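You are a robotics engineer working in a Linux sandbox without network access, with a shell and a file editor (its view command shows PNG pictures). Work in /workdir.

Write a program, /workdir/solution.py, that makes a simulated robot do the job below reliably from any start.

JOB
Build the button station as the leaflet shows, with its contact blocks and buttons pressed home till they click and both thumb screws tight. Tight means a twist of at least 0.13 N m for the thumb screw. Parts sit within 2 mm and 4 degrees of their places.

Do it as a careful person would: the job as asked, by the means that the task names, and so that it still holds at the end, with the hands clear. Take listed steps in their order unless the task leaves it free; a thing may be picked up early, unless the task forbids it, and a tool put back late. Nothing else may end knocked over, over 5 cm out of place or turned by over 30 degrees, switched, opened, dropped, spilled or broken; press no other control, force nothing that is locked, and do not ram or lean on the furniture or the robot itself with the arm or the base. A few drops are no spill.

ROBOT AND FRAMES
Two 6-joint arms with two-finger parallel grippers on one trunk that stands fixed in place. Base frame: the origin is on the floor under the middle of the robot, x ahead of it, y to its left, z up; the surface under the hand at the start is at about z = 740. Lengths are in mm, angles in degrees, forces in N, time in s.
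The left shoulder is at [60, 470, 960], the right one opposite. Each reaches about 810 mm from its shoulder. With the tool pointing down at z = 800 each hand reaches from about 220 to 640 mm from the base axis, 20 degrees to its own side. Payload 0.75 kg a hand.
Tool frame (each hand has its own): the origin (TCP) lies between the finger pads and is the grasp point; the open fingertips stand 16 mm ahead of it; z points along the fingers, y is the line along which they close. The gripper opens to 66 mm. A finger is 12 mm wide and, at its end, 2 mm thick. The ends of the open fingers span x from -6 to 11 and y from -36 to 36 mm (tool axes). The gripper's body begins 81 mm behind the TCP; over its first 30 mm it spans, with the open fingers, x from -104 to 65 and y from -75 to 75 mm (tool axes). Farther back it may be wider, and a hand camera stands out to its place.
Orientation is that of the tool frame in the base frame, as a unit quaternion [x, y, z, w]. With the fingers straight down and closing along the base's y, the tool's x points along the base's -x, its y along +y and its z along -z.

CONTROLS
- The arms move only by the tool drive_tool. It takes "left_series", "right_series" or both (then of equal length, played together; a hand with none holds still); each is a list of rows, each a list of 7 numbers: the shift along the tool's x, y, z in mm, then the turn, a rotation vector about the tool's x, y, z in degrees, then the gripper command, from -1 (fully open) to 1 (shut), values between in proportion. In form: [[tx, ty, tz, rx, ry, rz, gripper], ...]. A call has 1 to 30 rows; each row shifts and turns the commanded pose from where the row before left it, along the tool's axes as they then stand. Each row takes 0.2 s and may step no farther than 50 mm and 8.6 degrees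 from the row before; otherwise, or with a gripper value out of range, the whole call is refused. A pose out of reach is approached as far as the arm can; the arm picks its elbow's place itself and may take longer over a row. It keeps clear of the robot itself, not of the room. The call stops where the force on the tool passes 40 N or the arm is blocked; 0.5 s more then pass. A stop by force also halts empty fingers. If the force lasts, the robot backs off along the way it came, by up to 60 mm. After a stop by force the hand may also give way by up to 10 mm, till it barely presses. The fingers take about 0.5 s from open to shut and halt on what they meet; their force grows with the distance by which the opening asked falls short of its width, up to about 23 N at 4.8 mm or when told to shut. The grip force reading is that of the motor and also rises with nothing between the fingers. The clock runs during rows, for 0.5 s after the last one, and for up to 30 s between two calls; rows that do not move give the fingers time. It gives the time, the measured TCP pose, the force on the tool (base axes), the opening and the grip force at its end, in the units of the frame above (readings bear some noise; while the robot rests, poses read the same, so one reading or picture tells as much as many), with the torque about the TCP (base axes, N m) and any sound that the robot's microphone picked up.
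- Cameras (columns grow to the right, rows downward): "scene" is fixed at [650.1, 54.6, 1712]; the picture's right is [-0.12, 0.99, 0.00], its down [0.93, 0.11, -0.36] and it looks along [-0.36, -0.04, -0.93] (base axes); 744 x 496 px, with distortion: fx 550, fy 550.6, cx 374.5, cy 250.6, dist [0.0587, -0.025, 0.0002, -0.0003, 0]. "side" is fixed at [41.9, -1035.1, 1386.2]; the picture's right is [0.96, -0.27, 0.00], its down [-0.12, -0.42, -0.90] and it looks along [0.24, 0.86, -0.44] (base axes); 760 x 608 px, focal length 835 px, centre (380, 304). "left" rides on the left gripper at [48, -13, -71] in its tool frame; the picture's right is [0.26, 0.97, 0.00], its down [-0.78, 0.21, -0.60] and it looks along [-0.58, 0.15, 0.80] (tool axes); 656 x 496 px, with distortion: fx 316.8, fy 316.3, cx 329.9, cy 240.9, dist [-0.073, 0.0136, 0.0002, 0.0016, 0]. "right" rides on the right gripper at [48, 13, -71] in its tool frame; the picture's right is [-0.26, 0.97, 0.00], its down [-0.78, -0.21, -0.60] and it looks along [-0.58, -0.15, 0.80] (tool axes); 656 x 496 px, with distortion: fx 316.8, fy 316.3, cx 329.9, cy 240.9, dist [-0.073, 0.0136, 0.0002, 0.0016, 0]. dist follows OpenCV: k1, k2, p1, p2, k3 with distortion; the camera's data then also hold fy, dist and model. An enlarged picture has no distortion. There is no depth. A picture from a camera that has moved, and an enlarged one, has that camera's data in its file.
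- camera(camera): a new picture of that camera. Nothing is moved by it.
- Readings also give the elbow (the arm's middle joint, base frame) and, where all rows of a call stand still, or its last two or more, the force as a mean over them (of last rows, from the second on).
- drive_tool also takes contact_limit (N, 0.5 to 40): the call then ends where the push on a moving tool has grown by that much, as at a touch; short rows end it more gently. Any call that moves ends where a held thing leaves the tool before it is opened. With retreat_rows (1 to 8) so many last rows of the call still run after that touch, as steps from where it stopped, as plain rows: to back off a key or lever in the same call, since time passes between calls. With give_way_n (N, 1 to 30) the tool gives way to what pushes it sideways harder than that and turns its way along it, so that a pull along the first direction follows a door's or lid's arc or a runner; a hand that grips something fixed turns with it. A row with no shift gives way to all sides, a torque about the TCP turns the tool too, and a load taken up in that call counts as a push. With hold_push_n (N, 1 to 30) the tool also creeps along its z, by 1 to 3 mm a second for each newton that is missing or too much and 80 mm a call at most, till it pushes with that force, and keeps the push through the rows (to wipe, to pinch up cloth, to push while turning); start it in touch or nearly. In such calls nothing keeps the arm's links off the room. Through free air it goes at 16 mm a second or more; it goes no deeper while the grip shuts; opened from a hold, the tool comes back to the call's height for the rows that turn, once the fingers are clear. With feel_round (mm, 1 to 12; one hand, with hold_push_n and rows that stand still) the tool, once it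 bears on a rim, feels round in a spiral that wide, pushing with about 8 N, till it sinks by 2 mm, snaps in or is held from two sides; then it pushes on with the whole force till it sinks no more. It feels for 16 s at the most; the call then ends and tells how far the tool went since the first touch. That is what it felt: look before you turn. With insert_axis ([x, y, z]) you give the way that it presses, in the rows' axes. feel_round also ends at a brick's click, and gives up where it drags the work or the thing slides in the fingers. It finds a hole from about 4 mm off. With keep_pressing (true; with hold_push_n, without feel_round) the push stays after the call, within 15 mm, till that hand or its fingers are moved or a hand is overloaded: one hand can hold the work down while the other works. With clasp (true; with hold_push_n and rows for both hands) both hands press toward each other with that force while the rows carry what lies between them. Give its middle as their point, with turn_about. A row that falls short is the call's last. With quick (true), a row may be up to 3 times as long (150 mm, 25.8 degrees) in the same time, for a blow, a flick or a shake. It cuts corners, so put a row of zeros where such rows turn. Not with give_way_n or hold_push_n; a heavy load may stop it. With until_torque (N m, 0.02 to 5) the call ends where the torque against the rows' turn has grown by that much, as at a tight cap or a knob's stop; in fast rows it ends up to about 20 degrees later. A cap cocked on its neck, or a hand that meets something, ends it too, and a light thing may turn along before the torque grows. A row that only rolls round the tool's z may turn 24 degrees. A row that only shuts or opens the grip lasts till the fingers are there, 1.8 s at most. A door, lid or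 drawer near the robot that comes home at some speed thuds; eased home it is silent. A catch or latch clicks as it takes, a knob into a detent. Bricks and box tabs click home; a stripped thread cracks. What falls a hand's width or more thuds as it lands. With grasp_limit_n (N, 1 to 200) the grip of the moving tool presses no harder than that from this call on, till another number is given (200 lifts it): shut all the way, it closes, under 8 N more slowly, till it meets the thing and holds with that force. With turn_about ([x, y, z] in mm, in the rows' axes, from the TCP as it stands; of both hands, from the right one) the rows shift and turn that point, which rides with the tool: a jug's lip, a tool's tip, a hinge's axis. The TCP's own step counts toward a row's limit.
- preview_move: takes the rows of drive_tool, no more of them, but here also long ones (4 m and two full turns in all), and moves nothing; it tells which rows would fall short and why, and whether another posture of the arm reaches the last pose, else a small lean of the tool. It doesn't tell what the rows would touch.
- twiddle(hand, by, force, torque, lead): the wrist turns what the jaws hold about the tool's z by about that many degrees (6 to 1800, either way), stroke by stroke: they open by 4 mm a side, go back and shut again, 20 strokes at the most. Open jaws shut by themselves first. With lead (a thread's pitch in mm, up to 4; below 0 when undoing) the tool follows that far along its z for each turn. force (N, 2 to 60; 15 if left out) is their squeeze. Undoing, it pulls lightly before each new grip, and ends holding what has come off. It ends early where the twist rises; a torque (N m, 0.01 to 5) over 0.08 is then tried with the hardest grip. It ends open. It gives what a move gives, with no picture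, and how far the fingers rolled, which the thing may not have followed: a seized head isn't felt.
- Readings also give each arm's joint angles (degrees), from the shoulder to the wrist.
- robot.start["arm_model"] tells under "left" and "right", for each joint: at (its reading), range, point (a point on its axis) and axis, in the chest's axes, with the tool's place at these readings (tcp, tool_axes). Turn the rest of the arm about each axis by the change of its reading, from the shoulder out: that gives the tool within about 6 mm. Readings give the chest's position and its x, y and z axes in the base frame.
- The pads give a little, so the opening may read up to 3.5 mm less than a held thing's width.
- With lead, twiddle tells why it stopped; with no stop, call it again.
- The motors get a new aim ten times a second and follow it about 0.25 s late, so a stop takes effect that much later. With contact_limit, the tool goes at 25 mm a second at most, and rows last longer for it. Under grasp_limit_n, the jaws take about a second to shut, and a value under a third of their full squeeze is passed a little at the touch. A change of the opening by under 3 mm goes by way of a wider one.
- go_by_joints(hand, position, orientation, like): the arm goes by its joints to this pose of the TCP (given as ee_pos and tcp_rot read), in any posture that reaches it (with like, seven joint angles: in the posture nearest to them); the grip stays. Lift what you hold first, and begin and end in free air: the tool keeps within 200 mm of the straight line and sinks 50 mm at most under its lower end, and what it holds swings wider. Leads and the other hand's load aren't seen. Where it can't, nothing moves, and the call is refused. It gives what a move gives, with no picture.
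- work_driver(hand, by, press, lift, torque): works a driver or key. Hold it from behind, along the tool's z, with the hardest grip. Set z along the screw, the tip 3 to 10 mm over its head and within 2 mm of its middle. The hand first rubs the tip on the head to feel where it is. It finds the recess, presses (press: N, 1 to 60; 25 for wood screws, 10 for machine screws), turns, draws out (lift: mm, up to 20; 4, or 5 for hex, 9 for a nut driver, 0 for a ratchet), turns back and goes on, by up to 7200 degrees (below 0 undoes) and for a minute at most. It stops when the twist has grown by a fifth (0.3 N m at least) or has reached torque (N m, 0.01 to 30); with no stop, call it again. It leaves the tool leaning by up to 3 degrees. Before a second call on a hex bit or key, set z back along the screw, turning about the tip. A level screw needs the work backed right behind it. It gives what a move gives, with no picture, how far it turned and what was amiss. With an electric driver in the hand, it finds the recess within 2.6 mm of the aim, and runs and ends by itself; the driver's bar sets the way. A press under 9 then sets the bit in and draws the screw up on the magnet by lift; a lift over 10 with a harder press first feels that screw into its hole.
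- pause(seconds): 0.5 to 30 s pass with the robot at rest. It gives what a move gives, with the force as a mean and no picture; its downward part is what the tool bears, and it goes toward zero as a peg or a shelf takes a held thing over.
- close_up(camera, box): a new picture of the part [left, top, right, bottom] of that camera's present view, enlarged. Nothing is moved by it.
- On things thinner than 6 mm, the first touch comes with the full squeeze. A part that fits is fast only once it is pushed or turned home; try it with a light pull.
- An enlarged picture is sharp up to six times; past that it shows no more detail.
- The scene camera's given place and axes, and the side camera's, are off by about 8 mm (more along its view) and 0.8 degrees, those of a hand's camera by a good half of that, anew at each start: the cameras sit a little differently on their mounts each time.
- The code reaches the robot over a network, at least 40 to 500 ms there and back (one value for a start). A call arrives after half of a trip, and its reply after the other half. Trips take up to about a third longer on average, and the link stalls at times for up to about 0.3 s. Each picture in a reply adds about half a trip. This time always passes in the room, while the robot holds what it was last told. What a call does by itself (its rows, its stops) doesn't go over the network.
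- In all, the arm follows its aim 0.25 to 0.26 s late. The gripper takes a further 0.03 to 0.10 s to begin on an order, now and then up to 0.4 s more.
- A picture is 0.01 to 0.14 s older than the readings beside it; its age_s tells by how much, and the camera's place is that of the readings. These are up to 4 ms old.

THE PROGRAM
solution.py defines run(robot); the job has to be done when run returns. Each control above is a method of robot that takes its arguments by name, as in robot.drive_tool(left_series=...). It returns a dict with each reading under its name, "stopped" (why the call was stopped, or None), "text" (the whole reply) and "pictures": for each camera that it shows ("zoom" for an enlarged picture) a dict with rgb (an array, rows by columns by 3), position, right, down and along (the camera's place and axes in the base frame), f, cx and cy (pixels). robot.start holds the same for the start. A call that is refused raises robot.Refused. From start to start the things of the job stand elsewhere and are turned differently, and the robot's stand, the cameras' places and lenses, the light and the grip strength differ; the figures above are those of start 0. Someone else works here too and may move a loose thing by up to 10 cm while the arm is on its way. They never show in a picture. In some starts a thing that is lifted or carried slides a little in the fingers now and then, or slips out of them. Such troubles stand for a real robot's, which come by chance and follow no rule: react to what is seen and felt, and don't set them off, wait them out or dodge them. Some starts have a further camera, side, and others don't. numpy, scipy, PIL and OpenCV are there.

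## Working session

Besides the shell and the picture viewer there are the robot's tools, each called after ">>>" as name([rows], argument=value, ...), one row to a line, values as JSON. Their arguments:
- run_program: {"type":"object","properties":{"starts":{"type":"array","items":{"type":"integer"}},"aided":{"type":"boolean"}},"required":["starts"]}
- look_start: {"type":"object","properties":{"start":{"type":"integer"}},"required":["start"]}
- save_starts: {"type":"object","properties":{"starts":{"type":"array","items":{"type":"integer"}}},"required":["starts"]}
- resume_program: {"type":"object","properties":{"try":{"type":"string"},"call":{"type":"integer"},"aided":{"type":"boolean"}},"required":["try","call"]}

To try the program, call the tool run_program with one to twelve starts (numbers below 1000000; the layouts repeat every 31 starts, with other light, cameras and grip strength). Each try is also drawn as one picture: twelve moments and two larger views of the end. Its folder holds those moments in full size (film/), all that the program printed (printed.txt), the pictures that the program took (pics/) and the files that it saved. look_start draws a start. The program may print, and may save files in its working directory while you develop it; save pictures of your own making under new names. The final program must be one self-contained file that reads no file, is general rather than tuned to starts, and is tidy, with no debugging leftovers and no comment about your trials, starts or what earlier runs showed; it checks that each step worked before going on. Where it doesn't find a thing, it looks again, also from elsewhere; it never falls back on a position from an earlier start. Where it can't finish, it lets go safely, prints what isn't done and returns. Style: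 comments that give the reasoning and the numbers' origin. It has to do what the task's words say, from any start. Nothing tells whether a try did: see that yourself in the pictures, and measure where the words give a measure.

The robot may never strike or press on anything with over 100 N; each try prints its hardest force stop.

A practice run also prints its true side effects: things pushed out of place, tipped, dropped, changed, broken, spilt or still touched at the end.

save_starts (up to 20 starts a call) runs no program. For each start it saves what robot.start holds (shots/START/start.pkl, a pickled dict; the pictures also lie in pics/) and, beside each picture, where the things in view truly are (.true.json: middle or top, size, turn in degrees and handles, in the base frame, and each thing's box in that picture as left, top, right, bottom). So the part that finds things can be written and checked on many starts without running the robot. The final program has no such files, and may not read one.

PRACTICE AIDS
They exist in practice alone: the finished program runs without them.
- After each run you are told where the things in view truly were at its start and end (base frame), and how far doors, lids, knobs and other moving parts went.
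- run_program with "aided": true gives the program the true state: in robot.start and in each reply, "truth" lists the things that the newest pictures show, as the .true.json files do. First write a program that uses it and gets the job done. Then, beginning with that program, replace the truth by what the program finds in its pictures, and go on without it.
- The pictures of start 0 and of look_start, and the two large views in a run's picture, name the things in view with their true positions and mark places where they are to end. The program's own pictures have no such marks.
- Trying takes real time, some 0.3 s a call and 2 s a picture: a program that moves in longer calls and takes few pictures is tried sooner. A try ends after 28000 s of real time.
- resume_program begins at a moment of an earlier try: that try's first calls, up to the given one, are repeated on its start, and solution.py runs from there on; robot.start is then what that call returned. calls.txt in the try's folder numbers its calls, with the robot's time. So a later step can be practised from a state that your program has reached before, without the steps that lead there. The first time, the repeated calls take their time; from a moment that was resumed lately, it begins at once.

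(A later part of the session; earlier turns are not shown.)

```bash
cd /workdir; wc -l src/*.py; ls dev; cat dev/mk.sh; cat src/g_plan.py
```

```text
   133 src/a_geom.py
   104 src/b_mesh.py
   139 src/c_kit.py
   240 src/d_vision.py
   193 src/e_world.py
   274 src/f_find.py
   309 src/g_plan.py
   294 src/h_arm.py
   617 src/i_job.py
  2303 total
ba1.pkl
ba1.py
ba2.py
ba3.pkl
ba3.py
ba4.py
ba5.py
ba6.py
base.py
det1.py
det2.py
det3.py
devkit.py
e1.py
e2.py
e3.py
e4.py
e5.py
ed.py
ex.py
ex2.py
fg1.py
fg2.py
fg3.py
fg4.py
full.py
ih.py
jt.py
k.py
kf.py
kf2.py
kin.pkl
kin0.py
kk.py
leaf.py
leaflets.pkl
lf1.py
lf2.py
lf3.py
lib.py
m0.py
mk.sh
mont.py
off.py
pc.py
pd1.py
pl1.py
pl2.py
pl3.py
pv1.py
pv2.py
recorder.py
rep.sh
res.py
sheet.py
stat.py
sv.py
t1.py
tr.py
tr1.py
tr2.py
truth.pkl
views.pkl
x1.py
x2.py
x3.py
x4.py
x5.py
x6.py
x7.py
x8.py
x9.py
#!/bin/bash
# usage: mk.sh extra-files...   (concatenates src and the given development files into solution.py)
cd /workdir; cat src/[a-z]_*.py "$@" > solution.py; python -m py_compile solution.py && wc -l solution.py


# ----------------------------------------------------------------------------------------------
# Planning: which hand takes a part how, and whether it must be set down and taken anew on the way
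# ----------------------------------------------------------------------------------------------

def shell(x, y, z, spacing=16):
    """Points on the outside of a box given by its three ranges."""
    axes = [np.linspace(a, b, int(np.ceil((b - a) / spacing)) + 1) for a, b in (x, y, z)]
    points = np.stack(np.meshgrid(*axes), -1).reshape(-1, 3)
    return points[((points == points.min(0)) | (points == points.max(0))).any(1)]


# The hand in its tool frame: the fingers' rail, the two camera mounts and the wrist.
BODY = np.vstack([shell((-37, 37), (-75, 75), (-111, -81)), shell((-104, -37), (-28, 28), (-125, -93)),
                  shell((37, 65), (-28, 28), (-111, -70)), shell((-45, 45), (-45, 45), (-245, -111), 23)])
CORNERS = BODY[ConvexHull(BODY).vertices]
# One finger: its wedge, from the tip (s = 0) to 51 mm behind it, and the block behind that.
WEDGE = np.array([[x, y, 16 - 51 * s] for s in (0, 0.1, 0.2, 0.32, 0.45, 0.6, 0.8, 1)
                  for x in np.linspace(-1.8 - 18.2 * s, 8.2 + 10.1 * s, 3 + int(4 * s))
                  for y in (5.1 * s, 1.8 + 22.7 * s)])
TIP, HEEL = WEDGE[WEDGE[:, 2] > 8], shell((-34, 34), (6, 33), (-80, -54), 14)
PLATFORM = [box(90, 640, 0, 833, "black", 90 * X)]
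PADS = np.array([3.2, 0, 11])       # where the pads bear on a part
OPEN, FINGER_END = 66.0, 16.0
PLAY = 11.0         # by how much the jaws stand wider than a part when they pass over it


def both_fingers(points, gap):
    side = points + np.multiply.outer(gap / 2, Y)[..., None, :]
    return np.concatenate([side, side * [1, -1, 1]], -2)


class Terrain:
    """The height of everything but one part, on a grid. As nothing overhangs, a hand that is
    clear somewhere can also get there straight from above."""

    CELL, CORNER = 2.0, np.array([0.0, -800.0])

    def __init__(self, world, but=None):
        self.bare = np.full((800, 480), TABLE_Z, np.float32)
        faces = [face for meshes, T in world.fixed() + world.loose(but) + [(PLATFORM, np.eye(4))]
                 for m in meshes for face in apply(T, m.points)[m.faces[m.normals @ T[2, :3] > 0.01]]]
        for face in sorted(faces, key=lambda f: f[:, 2].max()):
            corners = np.round((face[:, :2] - self.CORNER) / self.CELL * 16).astype(np.int32)
            cv2.fillConvexPoly(self.bare, corners, max(TABLE_Z, face[:, 2].max()), shift=4)
        # Past the table's ends there is other furniture, such as a chair with its back.
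        self.bare[np.abs(self.CORNER[1] + self.CELL * np.arange(800) - world.table[1]) > TABLE_SIDE + 120] = 900
        self.fine, self.wide, self.coarse = (cv2.dilate(self.bare, self.disc(mm)) for mm in (2, 6, 10))
        self.on_table = world.on_table

    def disc(self, radius):
        return cv2.getStructuringElement(cv2.MORPH_ELLIPSE, (2 * int(radius / self.CELL) + 1,) * 2)

    def at(self, heights, points):
        i = np.round((points[..., :2] - self.CORNER) / self.CELL).astype(np.int32)
        return heights[np.clip(i[..., 1], 0, 799), np.clip(i[..., 0], 0, 479)]

    def clearance(self, heights, poses, points):
        """For each pose: how high above the heights the lowest of these points is."""
        placed = apply_all(poses, points)
        return (placed[..., 2] - self.at(heights, placed)).min(1)

    def headroom(self, poses, gap, load=()):
        """The same for a hand under way, which allows for a part that is not where it is thought."""
        points = np.vstack([BODY, both_fingers(WEDGE, gap), both_fingers(HEEL, gap), *load])
        return self.clearance(np.maximum(self.coarse, BOARD_Z + 32), poses, points)

    def spots(self):
        """Level places, and the room (mm) round each; roomy ones that both hands reach come first."""
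        step = cv2.morphologyEx(self.bare, cv2.MORPH_GRADIENT, np.ones((3, 3), np.uint8))
        x, y = np.meshgrid(*(c + self.CELL * np.arange(n) for c, n in zip(self.CORNER, self.bare.shape[::-1])))
        level = (step < 1) & (self.bare < BOARD_Z + 1) & self.on_table(np.dstack([x, y]), 12)
        room = np.minimum(cv2.distanceTransform(level.astype(np.uint8), cv2.DIST_L2, 5) * self.CELL, 50)
        far = np.hypot(x - shoulder("left")[0], np.abs(y) + shoulder("left")[1])
        merit = np.where((room > 19) & (x < 620) & (np.abs(y) < 480), room - far / 8 + 200, 0)
        found = []
        while merit.max() > 0 and len(found) < 64:
            k = merit.argmax()
            found.append((np.array([x.flat[k], y.flat[k], self.bare.flat[k]]), room.flat[k]))
            merit[np.hypot(x - x.flat[k], y - y.flat[k]) < 42] = 0
        return found


def strain(q):
    """What a posture costs: more toward a stretched elbow, a straight wrist or a joint's end."""
    margin = np.minimum(q - Q_LOW, Q_HIGH - q).min(-1)
    cost = sum(np.maximum(easy - value, 0) / 5
               for value, easy in ((q[..., 2], 32), (q[..., 4], 26), (margin, 16)))
    return np.where((q[..., 2] > 19) & (q[..., 4] > 9) & (margin > 5), cost, np.inf)


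TRANSFER_COST, MAKESHIFT_COST = 9.0, 6.0


def holds(width, point, past, cost, fitting=None, way=0 * Z, pitches=range(-180, 180, 5)):
    """Ways to hold a part, at each pitch about the jaws' line: the tool's pose in the part's frame,
    the width between the jaws, and what it costs for carrying and for putting the part in.

    point lies between the pads, and the fingertips reach `past` it. way turns the jaws' line from
    the part's y. Without `fitting`, a hold only serves to get the part somewhere better.
    """
    return [(shift(point) @ turn(way) @ turn(Y * (180 + pitch)) @ shift([-PADS[0], 0, past - 16]),
             width, cost, fitting(pitch) if fitting else np.inf) for pitch in pitches]


def upright(pitch):
    """A part that is pressed in with a slanted hand would pivot between the pads."""
    return (pitch / 10) ** 2 if abs(pitch) <= 20 else np.inf


def slanted(pitch):
    """A screw goes in best with its shaft slanting toward the hand's camera, which sees the tip."""
    if not 30 <= abs(pitch) <= 65:
        return np.inf
    return abs(pitch + 48) / 8 if pitch < 0 else 2 + abs(pitch - 55) / 10


def anyhow(pitch):
    return (pitch / 15) ** 2


def makeshifts(*kinds):
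    """Holds for a part in a tight corner: (width, height on the axis, way, depths, step of pitch)."""
    return [hold for width, z, way, depths, step in kinds for k, past in enumerate(depths)
            for hold in holds(width, z * Z, past, MAKESHIFT_COST + 3 * k, None, way, range(-180, 180, step))]


GRASPS = {
    # Across the width, the length or the height; or by opposite edges.
    BLOCK: (holds(17.8, 20 * Z, 7, 0, upright) + holds(17.8, 15 * Z, 4, 1, upright)
            + holds(34, 15 * Z, 4, 1, upright, 90 * Z) + holds(30.6, 15.3 * Z, 4, 4, way=90 * X)
            + makeshifts((34, 15, 90 * Z, [-2], 5), (30.6, 15.3, 90 * X, [-2], 5),
                         *((38.4, 15, a * Z, [2], 5) for a in (62.4, -62.4)),
                         *((43.7, 13.8, rotvec(rot(a * Y) @ rot(90 * Z)), [3, -2], 5) for a in (39, -39)))),
    # Held by its bezel, a button goes home with the fingertips still above the cover.
    # Otherwise by the stem, or end to end.
    BUTTON: (holds(28.8, 18.5 * Z, 3, 0, upright)
             + makeshifts((21.6, 7, 0 * X, [3], 5), (29, 14.5, 90 * X, [1, -4], 360))),
    MUSHROOM: (holds(35.6, 27 * Z, 4, 0, lambda pitch: 2 * upright(pitch))
               + makeshifts((21.4, 7, 0 * X, [3], 5), (37, 18.5, 90 * X, [3, -2], 360))),
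    # By the head; otherwise by the shaft, or by the head's faces or opposite rims.
    SCREW: (holds(19.5, 52 * Z, 4, 0, slanted) + holds(19.5, 52 * Z, 1.5, 2, slanted)
            + makeshifts((4.4, 10, 0 * X, [3], 10), (4.4, 32, 0 * X, [3], 10), (15.8, 49.9, 90 * X, [-2.7], 360),
                         (11.8, 51.9, 90 * X, [-6], 360), (22.8, 51.9, 31 * X, [3, 0.5], 10))),
    COVER: [hold for spin in (90, 270) for y in (0, 14, -14, 28, -28)
            for hold in holds(58, [0, y, 24], 6, (y / 12) ** 2, anyhow, spin * Z, range(-35, 36, 5))],
}
# How a part may be set down between two holds. One that lies upside down in a far corner is first
# brought nearer as it is.
STAGING = {BLOCK: [0 * X, 90 * X, 90 * Y, 180 * X], BUTTON: [0 * Y, 74 * Y, 90 * Y, 180 * Y],
           MUSHROOM: [0 * Y, 71 * Y, 90 * Y, 163 * Y], SCREW: [90 * Y, 180 * Y], COVER: [0 * Y]}


class Move:
    """One hand takes the part with the tool at `take`, holds it at `grasp` and puts it at `goal`."""

    def __init__(self, side, width, take, grasp, goal, final):
        self.side, self.width, self.take, self.grasp = side, width, take, grasp
        self.goal, self.final = goal, final


class Planner:
    """Finds the cheapest chain of moves that brings a part to its seat, and gives the first.

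    holder: the arm that has the part already, if any.
    """

    def __init__(self, world, part, holder=None):
        self.world, self.part, self.kind, self.holder = world, part, part.kind, holder
        self.terrain = Terrain(world, part)
        rows = GRASPS[self.kind]
        if holder:
            # A hold will do for putting the part in if it is much like one that is known to.
            known = np.array([row[0] for row in rows]) @ shift(PADS)
            unlike = np.abs(self.kind.spins[:, None] @ known - holder.hold @ shift(PADS))
            unlike = (norm(unlike[..., :3, :], axis=-2) @ [12, 12, 12, 1]).min(0)
            fitting = min(row[3] + off for row, off in zip(rows, unlike) if off < 11 or row[3] == np.inf)
            rows = rows + [(holder.hold, holder.gap + 1, 0, fitting)]
        self.grasps, self.widths, self.costs, self.fitting = map(np.array, zip(*rows))

    def cost(self, side, tools, widths, spare=0):
        """What each of these tool poses costs; infinite where the arm or the room forbids it.

        spare: by how many degrees more the elbow is to stay bent, for corrections.
        """
        offsets, terrain = self.world.x[World.JOINTS[side]], self.terrain
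        cost = strain(inverse(side, tools) - offsets - spare * np.eye(6)[2])
        cost += 1.5 * (np.degrees(np.arccos(np.clip(-tools[:, 2, 2], -1, 1))) / 45) ** 2
        possible = np.flatnonzero(np.isfinite(cost))
        for k in np.array_split(possible, len(possible) // 2000 + 1):
            cost[k] += np.where((inverse(side, shift(45 * Z) @ tools[k])[:, 4] > 3)
                                & (terrain.clearance(terrain.coarse, tools[k], CORNERS) > 4), 0, np.inf)
            k = k[np.isfinite(cost[k])]
            gaps = np.minimum(widths + PLAY, OPEN)
            jaws = np.concatenate([both_fingers(TIP, widths[k]), both_fingers(WEDGE, gaps[k])], 1)
            tight, roomy = (terrain.clearance(h, tools[k], jaws) for h in (terrain.fine, terrain.wide))
            # As a last resort a fingertip may graze something, for the arm is soft.
            cost[k] += np.where(tight > -2, 2.5 * (roomy < 0) + 6 * np.maximum(0.9 - tight, 0), np.inf)
            k = k[np.isfinite(cost[k])]
            room = np.minimum(terrain.clearance(terrain.coarse, tools[k], BODY),
                              terrain.clearance(terrain.wide, tools[k], both_fingers(HEEL, gaps[k])))
            cost[k] += np.where(room > 4, np.maximum(20 - room, 0) / 5, np.inf)
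        return cost

    def table(self, poses, slant, spare=0):
        """The least cost for each pose of the part, hand and grasp, and the spin that has it.

        Only tools that point downward come into question, with jaws that slant less than given.
        """
        spun = poses[:, None] @ self.kind.spins
        up = np.einsum("psi,gij->jpsg", spun[:, :, 2, :3], self.grasps[:, :3, 1:3])
        p, s, g = np.nonzero((up[1] < -0.7 + 0.55 * slant) & (np.abs(up[0]) < slant))
        costs = np.full((len(poses), 2, len(self.grasps), len(self.kind.spins)), np.inf, np.float32)
        for hand, side in enumerate(SIDE):
            costs[p, hand, g, s] = (self.cost(side, spun[p, s] @ self.grasps[g], self.widths[g], spare)
                                    + 8 * np.abs(up[0, p, s, g]))
        return costs.min(3), costs.argmin(3)

    def stages(self, spots):
        """Poses in which the part could lie there clear of everything, and what each costs."""
        kind, terrain = self.kind, self.terrain
        turns = [rot(Z * yaw) @ rot(rest) for rest in STAGING[kind]
                 for yaw in range(0, 1 if kind.round and rest[1] in (0, 180) else 360, 20)]
        low, high = kind.points.min(0), kind.points.max(0)
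        poses = np.array([kind.resting(R, spot[:2] + (R @ (kind.centre - (low + high) / 2))[:2], spot[2])
                          for spot, _ in spots for R in turns])
        under = apply_all(poses, shell(*zip(low, high), 8))
        level = np.ptp(np.c_[terrain.at(terrain.fine, under), terrain.at(terrain.bare, under)], axis=1) < 1
        level &= terrain.on_table(under, 15).all(1)
        # A round part on its side may roll a little.
        rolls = kind.round & (np.abs(poses[:, 2, 2]) < 0.7)
        costs = np.repeat([(50 - room) / 15 for _, room in spots], len(turns)) * (1 + rolls)
        return poses[level], costs[level]

    def takes(self, skews, failed):
        """What it costs to take the part with each hand and grasp, and where the tool then is.

        At the edge of its reach a hand may have to take a part askew; the jaws then turn it.
        """
        kind, centre = self.kind, self.part.pose @ shift(self.kind.centre)
        between = (0, 7.5) if kind.round else (0,)
        poses = np.array([nudge(centre, np.r_[0, 0, 0, v]) @ turn(a * Z) @ shift(-kind.centre)
                          for v in skews for a in between])
        costs, spin = self.table(poses, 0.55)
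        costs += np.repeat([v.any() * (TRANSFER_COST + norm(v) / 3) for v in skews], len(between))[:, None, None]
        tools = poses[:, None, None] @ kind.spins[spin] @ self.grasps
        for move in failed:
            hand = list(SIDE).index(move.side)
            costs[:, hand] += 5 * (np.abs(tools[:, hand] - move.take)[..., :3, :3].max((2, 3)) < 0.3)
        return costs.min(0), np.take_along_axis(tools, costs.argmin(0)[None, ..., None, None], 0)[0]

    def start(self, failed=()):
        if self.holder:
            costs = np.full((2, len(self.grasps)), np.inf)
            costs[list(SIDE).index(self.holder.side), -1] = 0
            return costs, np.tile(self.holder.tool, (*costs.shape, 1, 1))
        costs, tools = self.takes([0 * Z], failed)
        if (costs + self.costs).min() > TRANSFER_COST + 3 and self.kind is not COVER:
            rolls = [0 * X] + [12 * v for v in (X, -X, Y, -Y)] * (self.kind is BLOCK)
            costs, tools = self.takes([yaw * Z + roll for yaw in range(-24, 25, 8) for roll in rolls], failed)
        return costs, tools

    def next_move(self, seat, failed=(), away_from=None):
        """failed: moves that went wrong; the like of them cost more. Gives None if there is no way.

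        With away_from, the part is only to be set down somewhere, clear of those points.
        """
        first, tools = self.start(failed)
        # Makeshift holds are only for the first move, and the best few of them are enough.
        dear = (first + self.costs).min(0)
        keep = (self.costs < MAKESHIFT_COST) | (np.argsort(np.argsort(dear)) < 24) & np.isfinite(dear)
        self.grasps, self.widths, self.costs, self.fitting = (
            v[keep] for v in (self.grasps, self.widths, self.costs, self.fitting))
        first, tools = first[:, keep], tools[:, keep]
        again = np.where(self.costs < MAKESHIFT_COST, 0, np.inf)
        if self.holder:
            again[-1] = np.inf
        poses, extra = seat[None], np.zeros(1)
        table, spin = self.table(poses, 0.55, 12)
        table += self.fitting
        if not np.isfinite(first).any():
            return None
        spots, moves = None, 1
        while True:
            # value[i]: the cost of getting from pose i to the seat, which is pose 0.
            value = np.r_[0, np.full(len(poses) - 1, np.inf)]
            for _ in range(4):
                onward = (table + value[:, None, None]).min(0) + self.costs + again
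                value[1:] = TRANSFER_COST + extra[1:] + (table[1:] + onward).min((1, 2))
            if away_from is not None:
                outline = apply_all(poses, shell(*zip(self.kind.points.min(0), self.kind.points.max(0))))
                near = KDTree(np.array(away_from)[:, :2]).query(outline[..., :2])[0].min(1)
                value = np.where((near > 18) & (value > 0), value + np.maximum(40 - near, 0) / 4, np.inf)
            total = first + table + value[:, None, None] + self.costs
            # More places to set it down are tried as long as the best way is a dear one.
            if total.min() < TRANSFER_COST * moves or spots == []:
                break
            spots = self.terrain.spots() if spots is None else spots
            (stages, dear), spots, moves = self.stages(spots[:8]), spots[8:], moves + 1
            more = (stages, dear, *self.table(stages, 0.2))
            poses, extra, table, spin = (np.concatenate(v) for v in zip((poses, extra, table, spin), more))
        if not np.isfinite(total.min()):
            return None
        k, hand, g = np.unravel_index(total.argmin(), total.shape)
        move = Move(list(SIDE)[hand], self.widths[g], tools[hand, g], self.grasps[g],
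                    poses[k] @ self.kind.spins[spin[k, hand, g]], k == 0)
        move.total = total.min()
        return move
```

```bash
cd /workdir; cat src/i_job.py
```

```text
# ----------------------------------------------------------------------------------------------
# The job
# ----------------------------------------------------------------------------------------------

# How a part goes into its place, corner first: the corner of its lower edge (x, y), how far that
# is tipped down (degrees, along x and y), how far it is held back from its wall at first (mm),
# how deep the part goes (mm), and the force that presses it home (N). Blocks click at about 8 N.
# The cover goes over a rim and not into one, so its corner is held outward.
ENTRY = {BLOCK: ((17, 8.9), (3, 6), (2.6, 3.5), POCKET_TOP - FLOOR, 16),
         BUTTON: ((0, 10.8), (0, 6), (0, 1.5), STEM, 16),
         MUSHROOM: ((0, 10.8), (0, 6), (0, 1.5), STEM, 16),
         COVER: ((29, 116), (5, 2.4), (-3.5, -3.5), RIM - LEDGE, 6)}
# A screw's tip stands this high when the thread takes, and this high when its collar is down.
STANDING, SEATED, PITCH = 14.0, 10.1, 0.8
STROKE = 330.0      # degrees; the last joint has 350
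TIGHT = 0.13        # N m


class Job:
    def __init__(self, robot):
        self.robot, self.world = robot, World(robot)
        self.arms = {side: Arm(self.world, side) for side in SIDE}
        self.failed = {part: [] for part in self.world.parts}       # moves that went wrong
        self.misses, self.drift = 0, 0 * Z      # tries with the present hold, and how far off they came
        self.keep_free, self.stuck = None, []   # for moving parts out of each other's way

    def use(self, side):
        """One arm works at a time, while the other is parked."""
        for other in self.arms.values():
            if other.side != side:
                other.park()
        return self.arms.get(side)

    def prepare(self):
        """Find the board, and from it how each arm's readings and camera are off."""
        world, start = self.world, self.robot.start["pictures"]
        self.use(None)
        for _ in range(3):
            scene = world.shoot("scene")
            if world.find_board(scene):
                break
        else:
            raise Trouble("the kit's board was not found")
        world.table = world.x[:2].copy()
        world.balance(scene)
        world.find_leaflet(scene)
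        # One fixed camera cannot tell its own shift from the board's as well as it seems to.
        world.P = np.diag(World.DOUBT ** 2)
        for side in SIDE:
            self.calibrate(self.use(side), world.develop(side, start[side]))
        self.use(None)
        scene = world.shoot("scene")
        world.learn(scene, search=True)
        world.table = world.x[:2].copy()
        world.find_leaflet(scene)
        self.survey(scene)

    def calibrate(self, arm, picture):
        """Fit the fingers and the board in pictures from postures as unlike as can be."""
        world, used, fingers = self.world, [], False
        for _ in range(9):
            world.balance(picture)
            if fingers:
                world.learn(picture, fingers=True)
            fingers = fingers or world.find_fingers(picture)
            if fingers and world.learn(picture, search=True):
                used.append(picture.q)
                world.balance(picture)
            elif used:
                # An earlier picture may have been misread.
                world.loosen(World.BOARD, [4, 4, 0.7])
                world.loosen(World.JOINTS[arm.side], World.DOUBT[World.JOINTS[arm.side]] / 2)
            if len(used) == 4:
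                return
            spots = apply(world.board(), [[-30, y * SIDE[arm.side], BOARD_Z] for y in (-20, -120)])
            poses = np.concatenate([arm.viewpoints(spot, 250) for spot in spots])
            poses = poses[poses[:, 2, 3] > BOARD_Z + 110]
            unlike = (arm.joints(poses)[:, None] - (used + [picture.q])) * [1, 1, 1, 1.5, 1, 0.4]
            arm.travel(poses[norm(unlike, axis=2).min(1).argmax()])
            picture = world.shoot(arm.side)
        raise Trouble(f"the {arm.side} hand's camera does not make out the board")

    def scene_tiles(self, scene):
        """Enlarged pictures, 300 mm high, that cover the board and the table round it."""
        for x in (-100, 115):
            for y in (-120, 120, -360, 360):
                centre = apply(inv(scene.pose) @ self.world.board(), [x, y, BOARD_Z])
                half = scene.f * 150 / centre[2] * scene.size / scene.size[1]
                uv = np.clip(scene.project(centre), half, scene.size - half)
                yield self.world.shoot("scene", np.r_[uv - half, uv + half])

    def survey(self, scene=None):
        """Find all loose parts anew, from the fixed camera."""
        world = self.world
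        self.use(None)
        if scene is None:
            scene = world.shoot("scene")
            if not world.learn(scene):
                world.find_board(scene)
            world.find_leaflet(scene)
        wanted = [p for p in world.parts if p.seat is None]
        for part in wanted:
            part.pose, part.checked = None, False
        share_out(world, [scene], [p for p in wanted if p.kind is COVER])
        share_out(world, self.scene_tiles(scene), [p for p in wanted if p.kind is not COVER])

    def search(self):
        """Parts that the fixed camera does not show are looked for with the hands' cameras."""
        world = self.world
        self.survey()
        parts = [p for p in world.parts if p.seat is None]
        for side, x, y in ((side, x, y) for y in (70, 270) for side in SIDE for x in (-100, 110)):
            missing = [p for p in parts if p.pose is None]
            if not missing:
                break
            arm = self.use(side)
            arm.opening = OPEN
            poses = arm.viewpoints(apply(world.board(), [x, -y * SIDE[side], BOARD_Z]), 240)
            if len(poses):
                arm.travel(poses[norm(arm.joints(poses) - arm.q, axis=1).argmin()])
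                share_out(world, [arm.look()], missing)
        for part in parts:
            part.sought = part.pose is None
            if part.sought:
                world.empty.clear()

    # -- Taking a part ---------------------------------------------------------------------------

    def examine(self, part, arm, take=None):
        """Look at the part from close by, with the hand that is to take it."""
        world, kind = self.world, part.kind
        arm.opening = OPEN
        if take is None:
            take = turn(heading(part.centre - shoulder(arm.side)) * Z) @ turn(160 * Y)
        things, point = world.fixed() + world.loose(but=part), part.centre
        for view in arm.overlook(part, take):
            arm.travel(view)
            picture = arm.look()
            found = identify(world, picture, point, [kind], things, 14, (part.colour, part.pose))
            found = [f for f in found if f.plain and f.support > 0.33]
            mine = [f for f in found if f.colour == part.colour and f.score > found[0].score - 15]
            self.log_found(part, found)
            if mine:
                part.pose, part.checked, part.sought = kind.likest(mine[0].pose, part.pose), True, False
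                return
            # Seen from afar, two colours may have been mixed up.
            for other in world.parts if found else []:
                if (other.kind, other.colour, other.seat is None) == (kind, found[0].colour, True):
                    part.pose, other.pose, other.checked = other.pose, found[0].pose, True
                    return
            # It may have rolled or been moved, and show elsewhere in the picture.
            before, part.pose = part.pose, None
            share_out(world, [picture], [part])
            if part.pose is not None and norm(part.centre - point) > 10:
                return
            part.pose = before
        part.pose = None
        world.empty.append(point)
        raise Trouble(f"the {part.name} is not where it was")

    def take(self, part, move):
        arm = self.use(move.side)
        arm.opening, part.checked = min(move.width + PLAY, OPEN), False
        arm.travel(shift(42 * Z) @ move.take)
        if any(arm.creep(shift(height * Z) @ move.take) for height in (26, 10, 0)):
            raise Trouble(f"the hand met something on its way to the {part.name}")
        # Now and then the shoulder or the elbow sticks some millimetres short.
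        if norm((arm.tool - move.take)[:3, 3]) > 2.2:
            self.log_take(untwist(inv(move.take) @ arm.tool))
            arm.creep(move.take)
        tool = arm.tool
        self.log_take(untwist(inv(move.take) @ tool))
        arm.grip(0)
        # The pads give, so the opening reads a little less than the width.
        if not max(move.width - 4, 1.2) < arm.gap < move.width + 3:
            raise Trouble(f"the jaws did not close on the {part.name} as they should")
        # The closing jaws have centred the part and turned it square to them.
        hold = inv(part.kind.likest(part.pose, move.take @ inv(move.grasp))) @ tool
        line, pads = move.grasp[:3, 1], apply(hold, PADS)
        pads -= line * ((pads - apply(move.grasp, PADS)) @ line)
        arm.hold = pose(align(hold[:3, 1], line) @ hold[:3, :3], pads) @ shift(-PADS)
        arm.part, arm.held_gap, part.pose, part.clicked = part, arm.gap, None, False

    def inspect(self, arm):
        """A picture that tells both where the hand is and how the part sits in it."""
        world, part = self.world, arm.part
        picture = arm.look()
        pads, held = inv(world.mount(arm.side)) @ shift(PADS), shift(-PADS) @ inv(arm.hold)
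        behind = world.backdrop(picture, world.fixed() + world.loose())

        def fitted(doubt):
            return Fit([picture], lambda x: [[(part.meshes, pads @ twist(x * doubt) @ held)] + behind],
                       6, spacing=5, tolerance=22)

        # Most likely it sits as it did. But it may have slid or pivoted, or have been caught askew.
        fit = fitted([0.5, 0.3, 0.5, 0.4, 0.7, 0.7]).refine((6, 4, 3))
        for doubt, enough in (([3.5, 0.3, 3.5, 0.7, 8, 1.5], 1), ([5, 1, 5, 7, 18, 9], 0.5)):
            if fit.support < enough:
                other = fitted(doubt).search().refine((10, 6, 4, 3))
                fit = other if other.support > fit.support + 0.15 else fit
        self.last = fit
        picture.shows_part = fit.support > 0.25
        if picture.shows_part:
            arm.hold = inv(world.mount(arm.side) @ fit.place(fit.x)[0][0][1])
        return picture

    def held_at(self, arm):
        """The held part's pose in the station's frame, by a picture."""
        picture = self.inspect(arm)
        if not picture.shows_part:
            raise Trouble(f"the {arm.part.name} does not show between the fingers")
        return inv(self.world.station()) @ picture.tool @ inv(arm.hold)

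    def measure(self, arm, part, heights=(0,)):
        """See where a part that was put into the station is: at its seat, or that much higher."""
        world, seat = self.world, part.seat
        part.pose, part.seat = world.station() @ seat, None
        picture = arm.look()
        if not picture.placed:
            part.pose, part.seat = None, seat
            self.survey()
            raise Trouble(f"the {arm.side} hand's camera does not make out the station")
        part.pose = world.station() @ seat
        patch = patch_round(world, picture, part.centre, part.kind.radius + 6 + max(heights),
                            world.fixed() + world.loose(but=part))
        found = lodged(world, patch, part, seat, heights)
        self.last = found.fit
        self.log_measure(part, seat, found)
        if found.support < 0.3:
            part.pose = None
            raise Trouble(f"the {part.name} is not where it was put")
        part.pose = found.pose
        return picture

    # -- Putting a part down or in ---------------------------------------------------------------

    def line_up(self, arm, sight, tolerance, slack=(6, 4.5)):
        """Correct the hand by pictures. sight() gives the tool's pose, the pose that it should have
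        and the point of it that matters most. slack: by how much it may stay too high and too low.

        Gives the turn and shift from where the tool is to where the joints' readings put it.
        """
        for tries in range(10):
            tool, wanted, point = sight()
            error = arm.tool @ inv(tool)
            change = arm.toward(error @ wanted, point, arm.q) - arm.q
            rates = arm.rates(arm.q, point)[:3]
            # The shoulder cannot make small steps, and a little more or less height is harmless.
            change[1] *= not -slack[0] < rates[2, 1] * change[1] < slack[1]
            miss = norm(rates @ change)
            self.log_aim(apply(wanted, point) - apply(tool, point), np.r_[miss, change])
            if miss < tolerance + 0.12 * tries:
                return error
            # The wrist stops within about 0.7 mm by chance, so half of a small miss is not to be chased.
            if arm.run_up(arm.q + change * (0.6 if miss < 2 else 1), point):
                break
        raise Trouble(f"the {arm.side} hand could not be lined up")

    def aim(self, arm, goal, point, tolerance):
        """Line the held part up with the pose goal(); `point` of it matters most."""
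        part, planned = arm.part, arm.hold @ shift(PADS)

        def sight():
            picture = self.inspect(arm)
            if not (picture.placed and picture.shows_part):
                raise Trouble(f"the picture does not show both the {part.name} and its place")
            slid = untwist(inv(planned) @ arm.hold @ shift(PADS))
            if norm(slid[:3]) > 5 or norm(slid[3:]) > 10:
                raise Trouble(f"the {part.name} has slid in the jaws")
            wanted = part.kind.likest(goal(), picture.tool @ inv(arm.hold))
            return picture.tool, wanted @ arm.hold, apply(inv(arm.hold), point)

        return self.line_up(arm, sight, tolerance)

    def release(self, arm):
        """Open a little and rise straight up."""
        arm.relax()
        arm.part = None
        arm.grip(arm.gap + PLAY + 1)
        if arm.rise(45):
            raise Trouble(f"the {arm.side} hand did not come clear")
        # The board is light and gives a little whenever something on it is pushed.
        self.world.loosen(World.BOARD, [1, 1, 0.2])
        self.world.loosen(World.BASE, [0.3, 0.3, 0.15])

    def set_down(self, arm, goal):
        part, planned = arm.part, arm.hold
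        arm.travel(shift(25 * Z) @ goal @ planned)
        tool = self.inspect(arm).tool
        error = arm.tool @ inv(tool)
        # The hand keeps to the pose that was found free, however the part has turned in it.
        lying = goal @ planned @ inv(arm.hold)
        drop = apply(lying, part.kind.points)[:, 2].min() - apply(goal, part.kind.points)[:, 2].min()
        tool = error @ shift(-min(drop, 3) * Z) @ goal @ planned
        arm.bear([(shift(8 * Z) @ tool, 0 * Z), (tool, -2 * Z)], PADS)
        part.pose = shift(-drop * Z) @ lying
< truncated lines 299-323 >
...han the wrist.
        steps = 3 * [(at(depth - 1.6, 1, 1), -3 * Z)] + [
            (at(depth - 2.5, 0, 1), 2 * push - 3 * Z), (at(depth - 3, 0, 1), 2.5 * push - 3 * Z),
            (at(depth - 4.5, 0, 0), 1.5 * push - 5 * Z), (at(0, 0, 0), -6 * Z), (at(0, 0, 0), -press * Z)]
        arm.bear([(error @ T @ arm.hold, force) for T, force in steps], apply(inv(arm.hold), corner))
        part.clicked = "snap" in world.heard and part.kind is not COVER
        self.log_enter(arm, seat)
        reached = np.eye(4) if part.clicked else inv(seat) @ self.held_at(arm)
        if angle(reached[:3, 2], Z) > 12:
            self.misses += 3
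            raise Trouble(f"the {part.name} has jammed and turned in the jaws")
        if reached[2, 3] > 0.7 * depth:
            raise Trouble(f"the {part.name} has missed its place")
        # A block clicks as it gets home, but a button up to 2 mm before that.
        part.seat, part.done, part.presses = seat, part.clicked and part.kind is BLOCK, 0
        self.release(arm)

    def claim(self, part):
        """Note it if a part stands in its place, for pulling it out could lift the whole station.

        Gives how much too high it stands then. The cover is 6 mm high while it sits on the rim.
        """
        if part.pose is not None and part.kind is not SCREW:
            seat, points = self.seat(part), part.kind.points
            seen = part.kind.likest(inv(self.world.station()) @ part.pose, seat)
            off = apply(seen, points) - apply(seat, points)
            highest = 3 if part.kind is COVER else ENTRY[part.kind][3] - 1
            if off[:, 2].max() < highest and np.abs(off[:, :2]).max() < 4:
                part.pose, part.seat = None, seat
                return off[:, 2].mean()

    def hover(self, point):
        """Bring the nearer hand upright over a point, its last joint in the middle of its range."""
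        arm = self.use(min(SIDE, key=lambda side: norm(shoulder(side) - point)))
        q = arm.joints(arm.upright(rot(180 * Y), point)) * [1, 1, 1, 1, 1, 0]
        arm.opening = 45
        arm.travel(arm.upright(forward(arm.side, q + arm.offsets)[:3, :3], point + 30 * Z))
        return arm

    def press_home(self, part):
        """Look at a part that stands in its place, and press on it with shut fingers till it is home."""
        world, tip = self.world, np.array([PADS[0], 0, FINGER_END])
        top = part.seat[:3, 3] + part.kind.points[:, 2].max() * Z
        arm = self.hover(apply(world.station(), top + 5 * Z))
        picture = self.measure(arm, part, np.arange(0, ENTRY[part.kind][3] + 1, 3))
        height = self.claim(part)
        if height is None:
            raise Trouble(f"the {part.name} does not stand in its place")
        # The cover has no latch. Another part must have been pressed, and have clicked or look to be
        # right down. With only one of these signs, it is pressed a few times more.
        signs = int(part.clicked) + int(height < 1.2)
        part.done = part.kind is COVER or part.presses >= (np.inf, 3, 1)[signs]
        if part.done:
            return
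        if part.presses > 5:
            raise Trouble(f"the {part.name} does not click")
        tool = arm.upright(picture.tool[:3, :3], apply(world.station(), top)) @ shift(-PADS[0] * X)
        tool = arm.tool @ inv(picture.tool) @ tool
        arm.grip(0)
        arm.creep(shift((height + 18) * Z) @ tool, tip)
        arm.run_up(arm.toward(shift((height + 10) * Z) @ tool, tip, arm.q), tip)
        arm.bear([(shift((height + 2) * Z) @ tool, -3 * Z), (tool, -(22 + 2 * part.presses) * Z)], tip)
        part.clicked, part.presses = part.clicked or "snap" in world.heard, part.presses + 1
        arm.relax()
        arm.rise(35)

    def stand(self, arm, seat):
        """Put the held screw through the cover and let it drop into its insert."""
        world, part = self.world, arm.part

        def at(height):
            return world.station() @ shift((height - seat[2, 3]) * Z - self.drift) @ seat

        # The last bit is by the shoulder alone, as the wrist would leap; so the tip waits on that arc.
        arm.travel(at(COVER_TOP + 22) @ arm.hold)
        arc = arm.rates(arm.q, apply(inv(arm.hold), 0 * Z))[:3, 1]
        error = self.aim(arm, lambda: shift(arc * 8 / arc[2]) @ at(COVER_TOP), 0 * Z, 0.5)
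        tip = apply(inv(arm.hold), 0 * Z)
        above = apply(inv(error @ at(COVER_TOP)) @ arm.tool, tip)[2]
        q = arm.q - (above + 3) / arc[2] * np.eye(6)[1]
        arm.follow([q, arm.toward(error @ at(COVER_TOP - 8) @ arm.hold, tip, q)], 5)
        reached = self.held_at(arm)
        self.log_stand(reached)
        if COVER_TOP - 3.5 < reached[2, 3] < COVER_TOP - 1.2:
            arm.follow([arm.q - 5 / arc[2] * np.eye(6)[1]], 5)
            reached = self.held_at(arm)
            self.log_stand(reached)
        off = (reached - seat)[:3, 3] * [1, 1, 0]
        if reached[2, 3] > COVER_TOP - 3.5 or norm(off) > 3.5:
            # With the same hold it would come down much the same way again.
            self.drift = self.drift + 0.6 * np.clip(off, -2.5, 2.5)
            raise Trouble(f"the {part.name} has missed its hole")
        arm.creep(error @ at(seat[2, 3]) @ arm.hold, apply(inv(arm.hold), 0 * Z))
        part.seat = shift([0, seat[1, 3], STANDING])
        self.release(arm)

    def tighten(self, screw):
        """Turn a standing screw home in strokes of the last joint, with the hand upright over it."""
        world, y, wide = self.world, screw.seat[1, 3], 19.5 + PLAY + 1
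        # The fingers' ends reach to 2 mm short of the head's underside.
        arm = self.hover(apply(world.station() @ screw.seat, 48 * Z))

        def sight():
            picture = self.measure(arm, screw)
            height = screw.pose[2, 3] - BOARD_Z
            if height > STANDING + 4:
                raise Trouble(f"the {screw.name} does not stand in its insert")
            ends, screw.pose, screw.seat = screw.centre - 4 * Z, None, shift([0, y, height])
            return picture.tool, arm.upright(picture.tool[:3, :3], ends), 12 * Z

        def shut():
            arm.grip(0)
            if not 16 < arm.gap < 22:
                raise Trouble(f"the jaws did not close on the head of the {screw.name}")

        def proof():
            """The highest twist before the pads slip. They grip best on the head's flats, which
            come every 30 degrees. The joint's lag and the torque reading must both bear it out."""
            shut()
            highest = max(min(arm.roll(3), -arm.torque @ arm.tool[:3, 2] - 0.03) for _ in range(10))
            arm.grip(wide)
            arm.roll(-30)
            self.log_twist(highest)
            return highest

        tool = sight()[1]
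        if arm.creep(shift(12 * Z) @ tool) or arm.creep(tool):
            raise Trouble(f"the hand met something on its way to the {screw.name}")
        proofs = []
        for _ in range(20):
            self.line_up(arm, sight, 1.0, (2.5, 3.5))
            arm.opening = wide
            arm.roll(-STROKE / 2)
            shut()
            # Jaws that turn on round a tight head roll off it, so only the first turns are quick.
            turned = np.clip((screw.seat[2, 3] - SEATED - 0.8) / PITCH * 360, 20, STROKE)
            felt = arm.roll(turned)
            while turned <= STROKE - 20 and felt < 0.09 and arm.gap > 17:
                felt, turned = arm.roll(20), turned + 20
            arm.grip(wide)
            arm.roll(STROKE / 2 - turned)
            self.log_twist(felt, turned)
            if felt >= 0.09 and screw.seat[2, 3] < SEATED + 1.8:
                proofs += [proof(), proof()]
            # Two good readings will do, and so will many that are only just good.
            if sum(p > TIGHT + 0.03 for p in proofs) >= 2 or sum(p > TIGHT for p in proofs) >= 5:
                screw.seat, screw.done = shift([0, y, SEATED]), True
                return self.release(arm)
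        raise Trouble(f"the {screw.name} does not come tight")

    # -- The whole -------------------------------------------------------------------------------

    def seat(self, part):
        """Where a part is to be let go, in the station's frame."""
        if part.kind is COVER:
            return shift(LEDGE * Z)
        if part.kind is not SCREW:
            return shift([0, SLOT_Y[part.colour], FLOOR if part.kind is BLOCK else COVER_TOP - STEM])
        taken = [s.seat[1, 3] for s in self.world.screws if s.seat is not None]
        where = self.holder.tool if part.pose is None else part.pose
        near = (inv(self.world.station()) @ where)[1, 3]
        return shift([0, min((y for y in SCREW_Y if y not in taken), key=lambda y: abs(y - near)), 20])

    @property
    def holder(self):
        return next((arm for arm in self.arms.values() if arm.part), None)

    def choose(self, parts):
        """The part that is easiest to take; or another that is in its way and is worth moving."""
        def effort(part):
            planner = Planner(self.world, part)
            costs, tools = planner.start(self.failed[part])
            costs = costs + planner.costs
            return costs.min(), tools.reshape(-1, 4, 4)[costs.argmin()]

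        efforts = {part: effort(part)[0] - part.checked * 3 for part in parts}
        part = chosen = min(efforts, key=efforts.get)
        least = efforts[part]
        for other in self.world.parts if least > 2 * TRANSFER_COST else []:
            if other not in parts + self.stuck and other.pose is not None and norm(other.centre - part.centre) < 250:
                kept, other.pose = other.pose, None
                (eased, tool), other.pose = effort(part), kept
                eased += effort(other)[0] + TRANSFER_COST - other.checked * 3
                if eased < least:
                    hand = apply(tool, np.vstack([BODY, both_fingers(np.vstack([TIP, HEEL]), OPEN)]))
                    chosen, least, self.keep_free = other, eased, hand[hand[:, 2] < BOARD_Z + 75]
        return chosen

    def advance(self, parts):
        """Do the one thing that comes next, whatever has happened so far."""
        world, arm = self.world, self.holder
        for part in parts:
            self.claim(part)
        standing = [p for p in parts if p.seat is not None]
        if standing and not arm:
            return (self.tighten if standing[0].kind is SCREW else self.press_home)(standing[0])
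        if not arm:
            lost = [p for p in world.parts if p.seat is None and p.pose is None]
            if any(not p.sought for p in lost) or all(p in lost for p in parts):
                self.search()
                if all(p.pose is None for p in parts):
                    raise Trouble("a part is nowhere to be seen")
                return
            parts = [p for p in parts if p.pose is not None]
        part = arm.part if arm else self.choose(parts)
        seat = self.seat(part)
        # A hold that has failed again and again is given up, and the part taken anew.
        aside = self.keep_free if part not in parts else [0 * Z] if arm and self.misses > 3 else None
        move = Planner(world, part, arm).next_move(world.station() @ seat, self.failed[part], aside)
        self.log_move(part, move)
        if move is None and arm:
            return self.let_go(arm)
        if move is None and part not in parts:
            return self.stuck.append(part)
        if move is None and not part.checked:
            return self.examine(part, self.use(min(SIDE, key=lambda side: norm(shoulder(side) - part.centre))))
        if move is None:
            part.pose = None
            raise Trouble(f"no way was found to take the {part.name}")
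        if not arm:
            if not part.checked:
                return self.examine(part, self.use(move.side), move.take)
            self.failed[part].append(move)
            self.take(part, move)
            arm, self.misses, self.drift = self.holder, 0, 0 * Z
        self.misses += 1
        if move.final:
            seat = part.kind.likest(seat, inv(world.station()) @ move.goal)
            (self.stand if part.kind is SCREW else self.enter)(arm, seat)
        else:
            self.set_down(arm, move.goal)
        self.failed[part] = []

    def let_go(self, arm):
        """Lay the held part, as it hangs, on the nearest level place that has room for it."""
        part = arm.part
        hanging = arm.tool @ inv(arm.hold)
        goals = [part.kind.resting(hanging[:3, :3], spot[:2], spot[2]) for spot, _ in Terrain(self.world).spots()]
        costs = Planner(self.world, part).cost(arm.side, shift(6 * Z) @ np.array(goals) @ arm.hold,
                                               np.full(len(goals), arm.gap))
        if np.isfinite(costs.min()):
            return self.set_down(arm, goals[costs.argmin()])
        self.release(arm)

    def recover(self):
        """Get each hand clear of whatever it was at, and its command in step with its joints."""
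        for arm in self.arms.values():
            for step in (arm.relax, lambda: arm.grip(0 if arm.part else max(arm.gap + PLAY, 30)),
                         lambda: arm.rise(np.clip(BOARD_Z + 130 - arm.tool[2, 3], 5, 50)),
                         lambda: arm.jump(arm.q)):
                if not arm.parked:
                    with suppress(*SETBACKS):
                        step()

    def build(self):
        """The leaflet's steps in their order; within a step the parts go in as they come."""
        world = self.world
        self.prepare()
        for parts in (world.blocks, [world.cover], world.screws, world.buttons):
            troubles = 0
            for _ in range(40 + 20 * len(parts)):
                world.heard = ""
                try:
                    self.advance([p for p in parts if not p.done])
                except SETBACKS as trouble:
                    self.log_trouble(trouble)
                    troubles += 1
                    self.recover()
                # A pop is a latch that has let go again, and there is no telling which.
                for part in parts if "pop" in world.heard else []:
                    part.done, part.clicked, part.presses = part.done and part.kind in (COVER, SCREW), False, 0
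                if all(p.done for p in parts) or troubles > 16 + 4 * len(parts):
                    break
            if not all(p.done for p in parts):
                raise Trouble("too much went wrong")

    def finish(self):
        if self.holder:
            with suppress(*SETBACKS):
                self.let_go(self.holder)
        for arm in self.arms.values():
            with suppress(*SETBACKS):
                arm.park()


def run(robot):
    job = Job(robot)
    try:
        job.build()
    except SETBACKS as trouble:
        print(f"Given up: {trouble}.")
        job.recover()
    job.finish()
    left = [part.name for part in job.world.parts if not part.done]
    print(f"Not done: {', '.join(left)}." if left else "The button station is built.")
```

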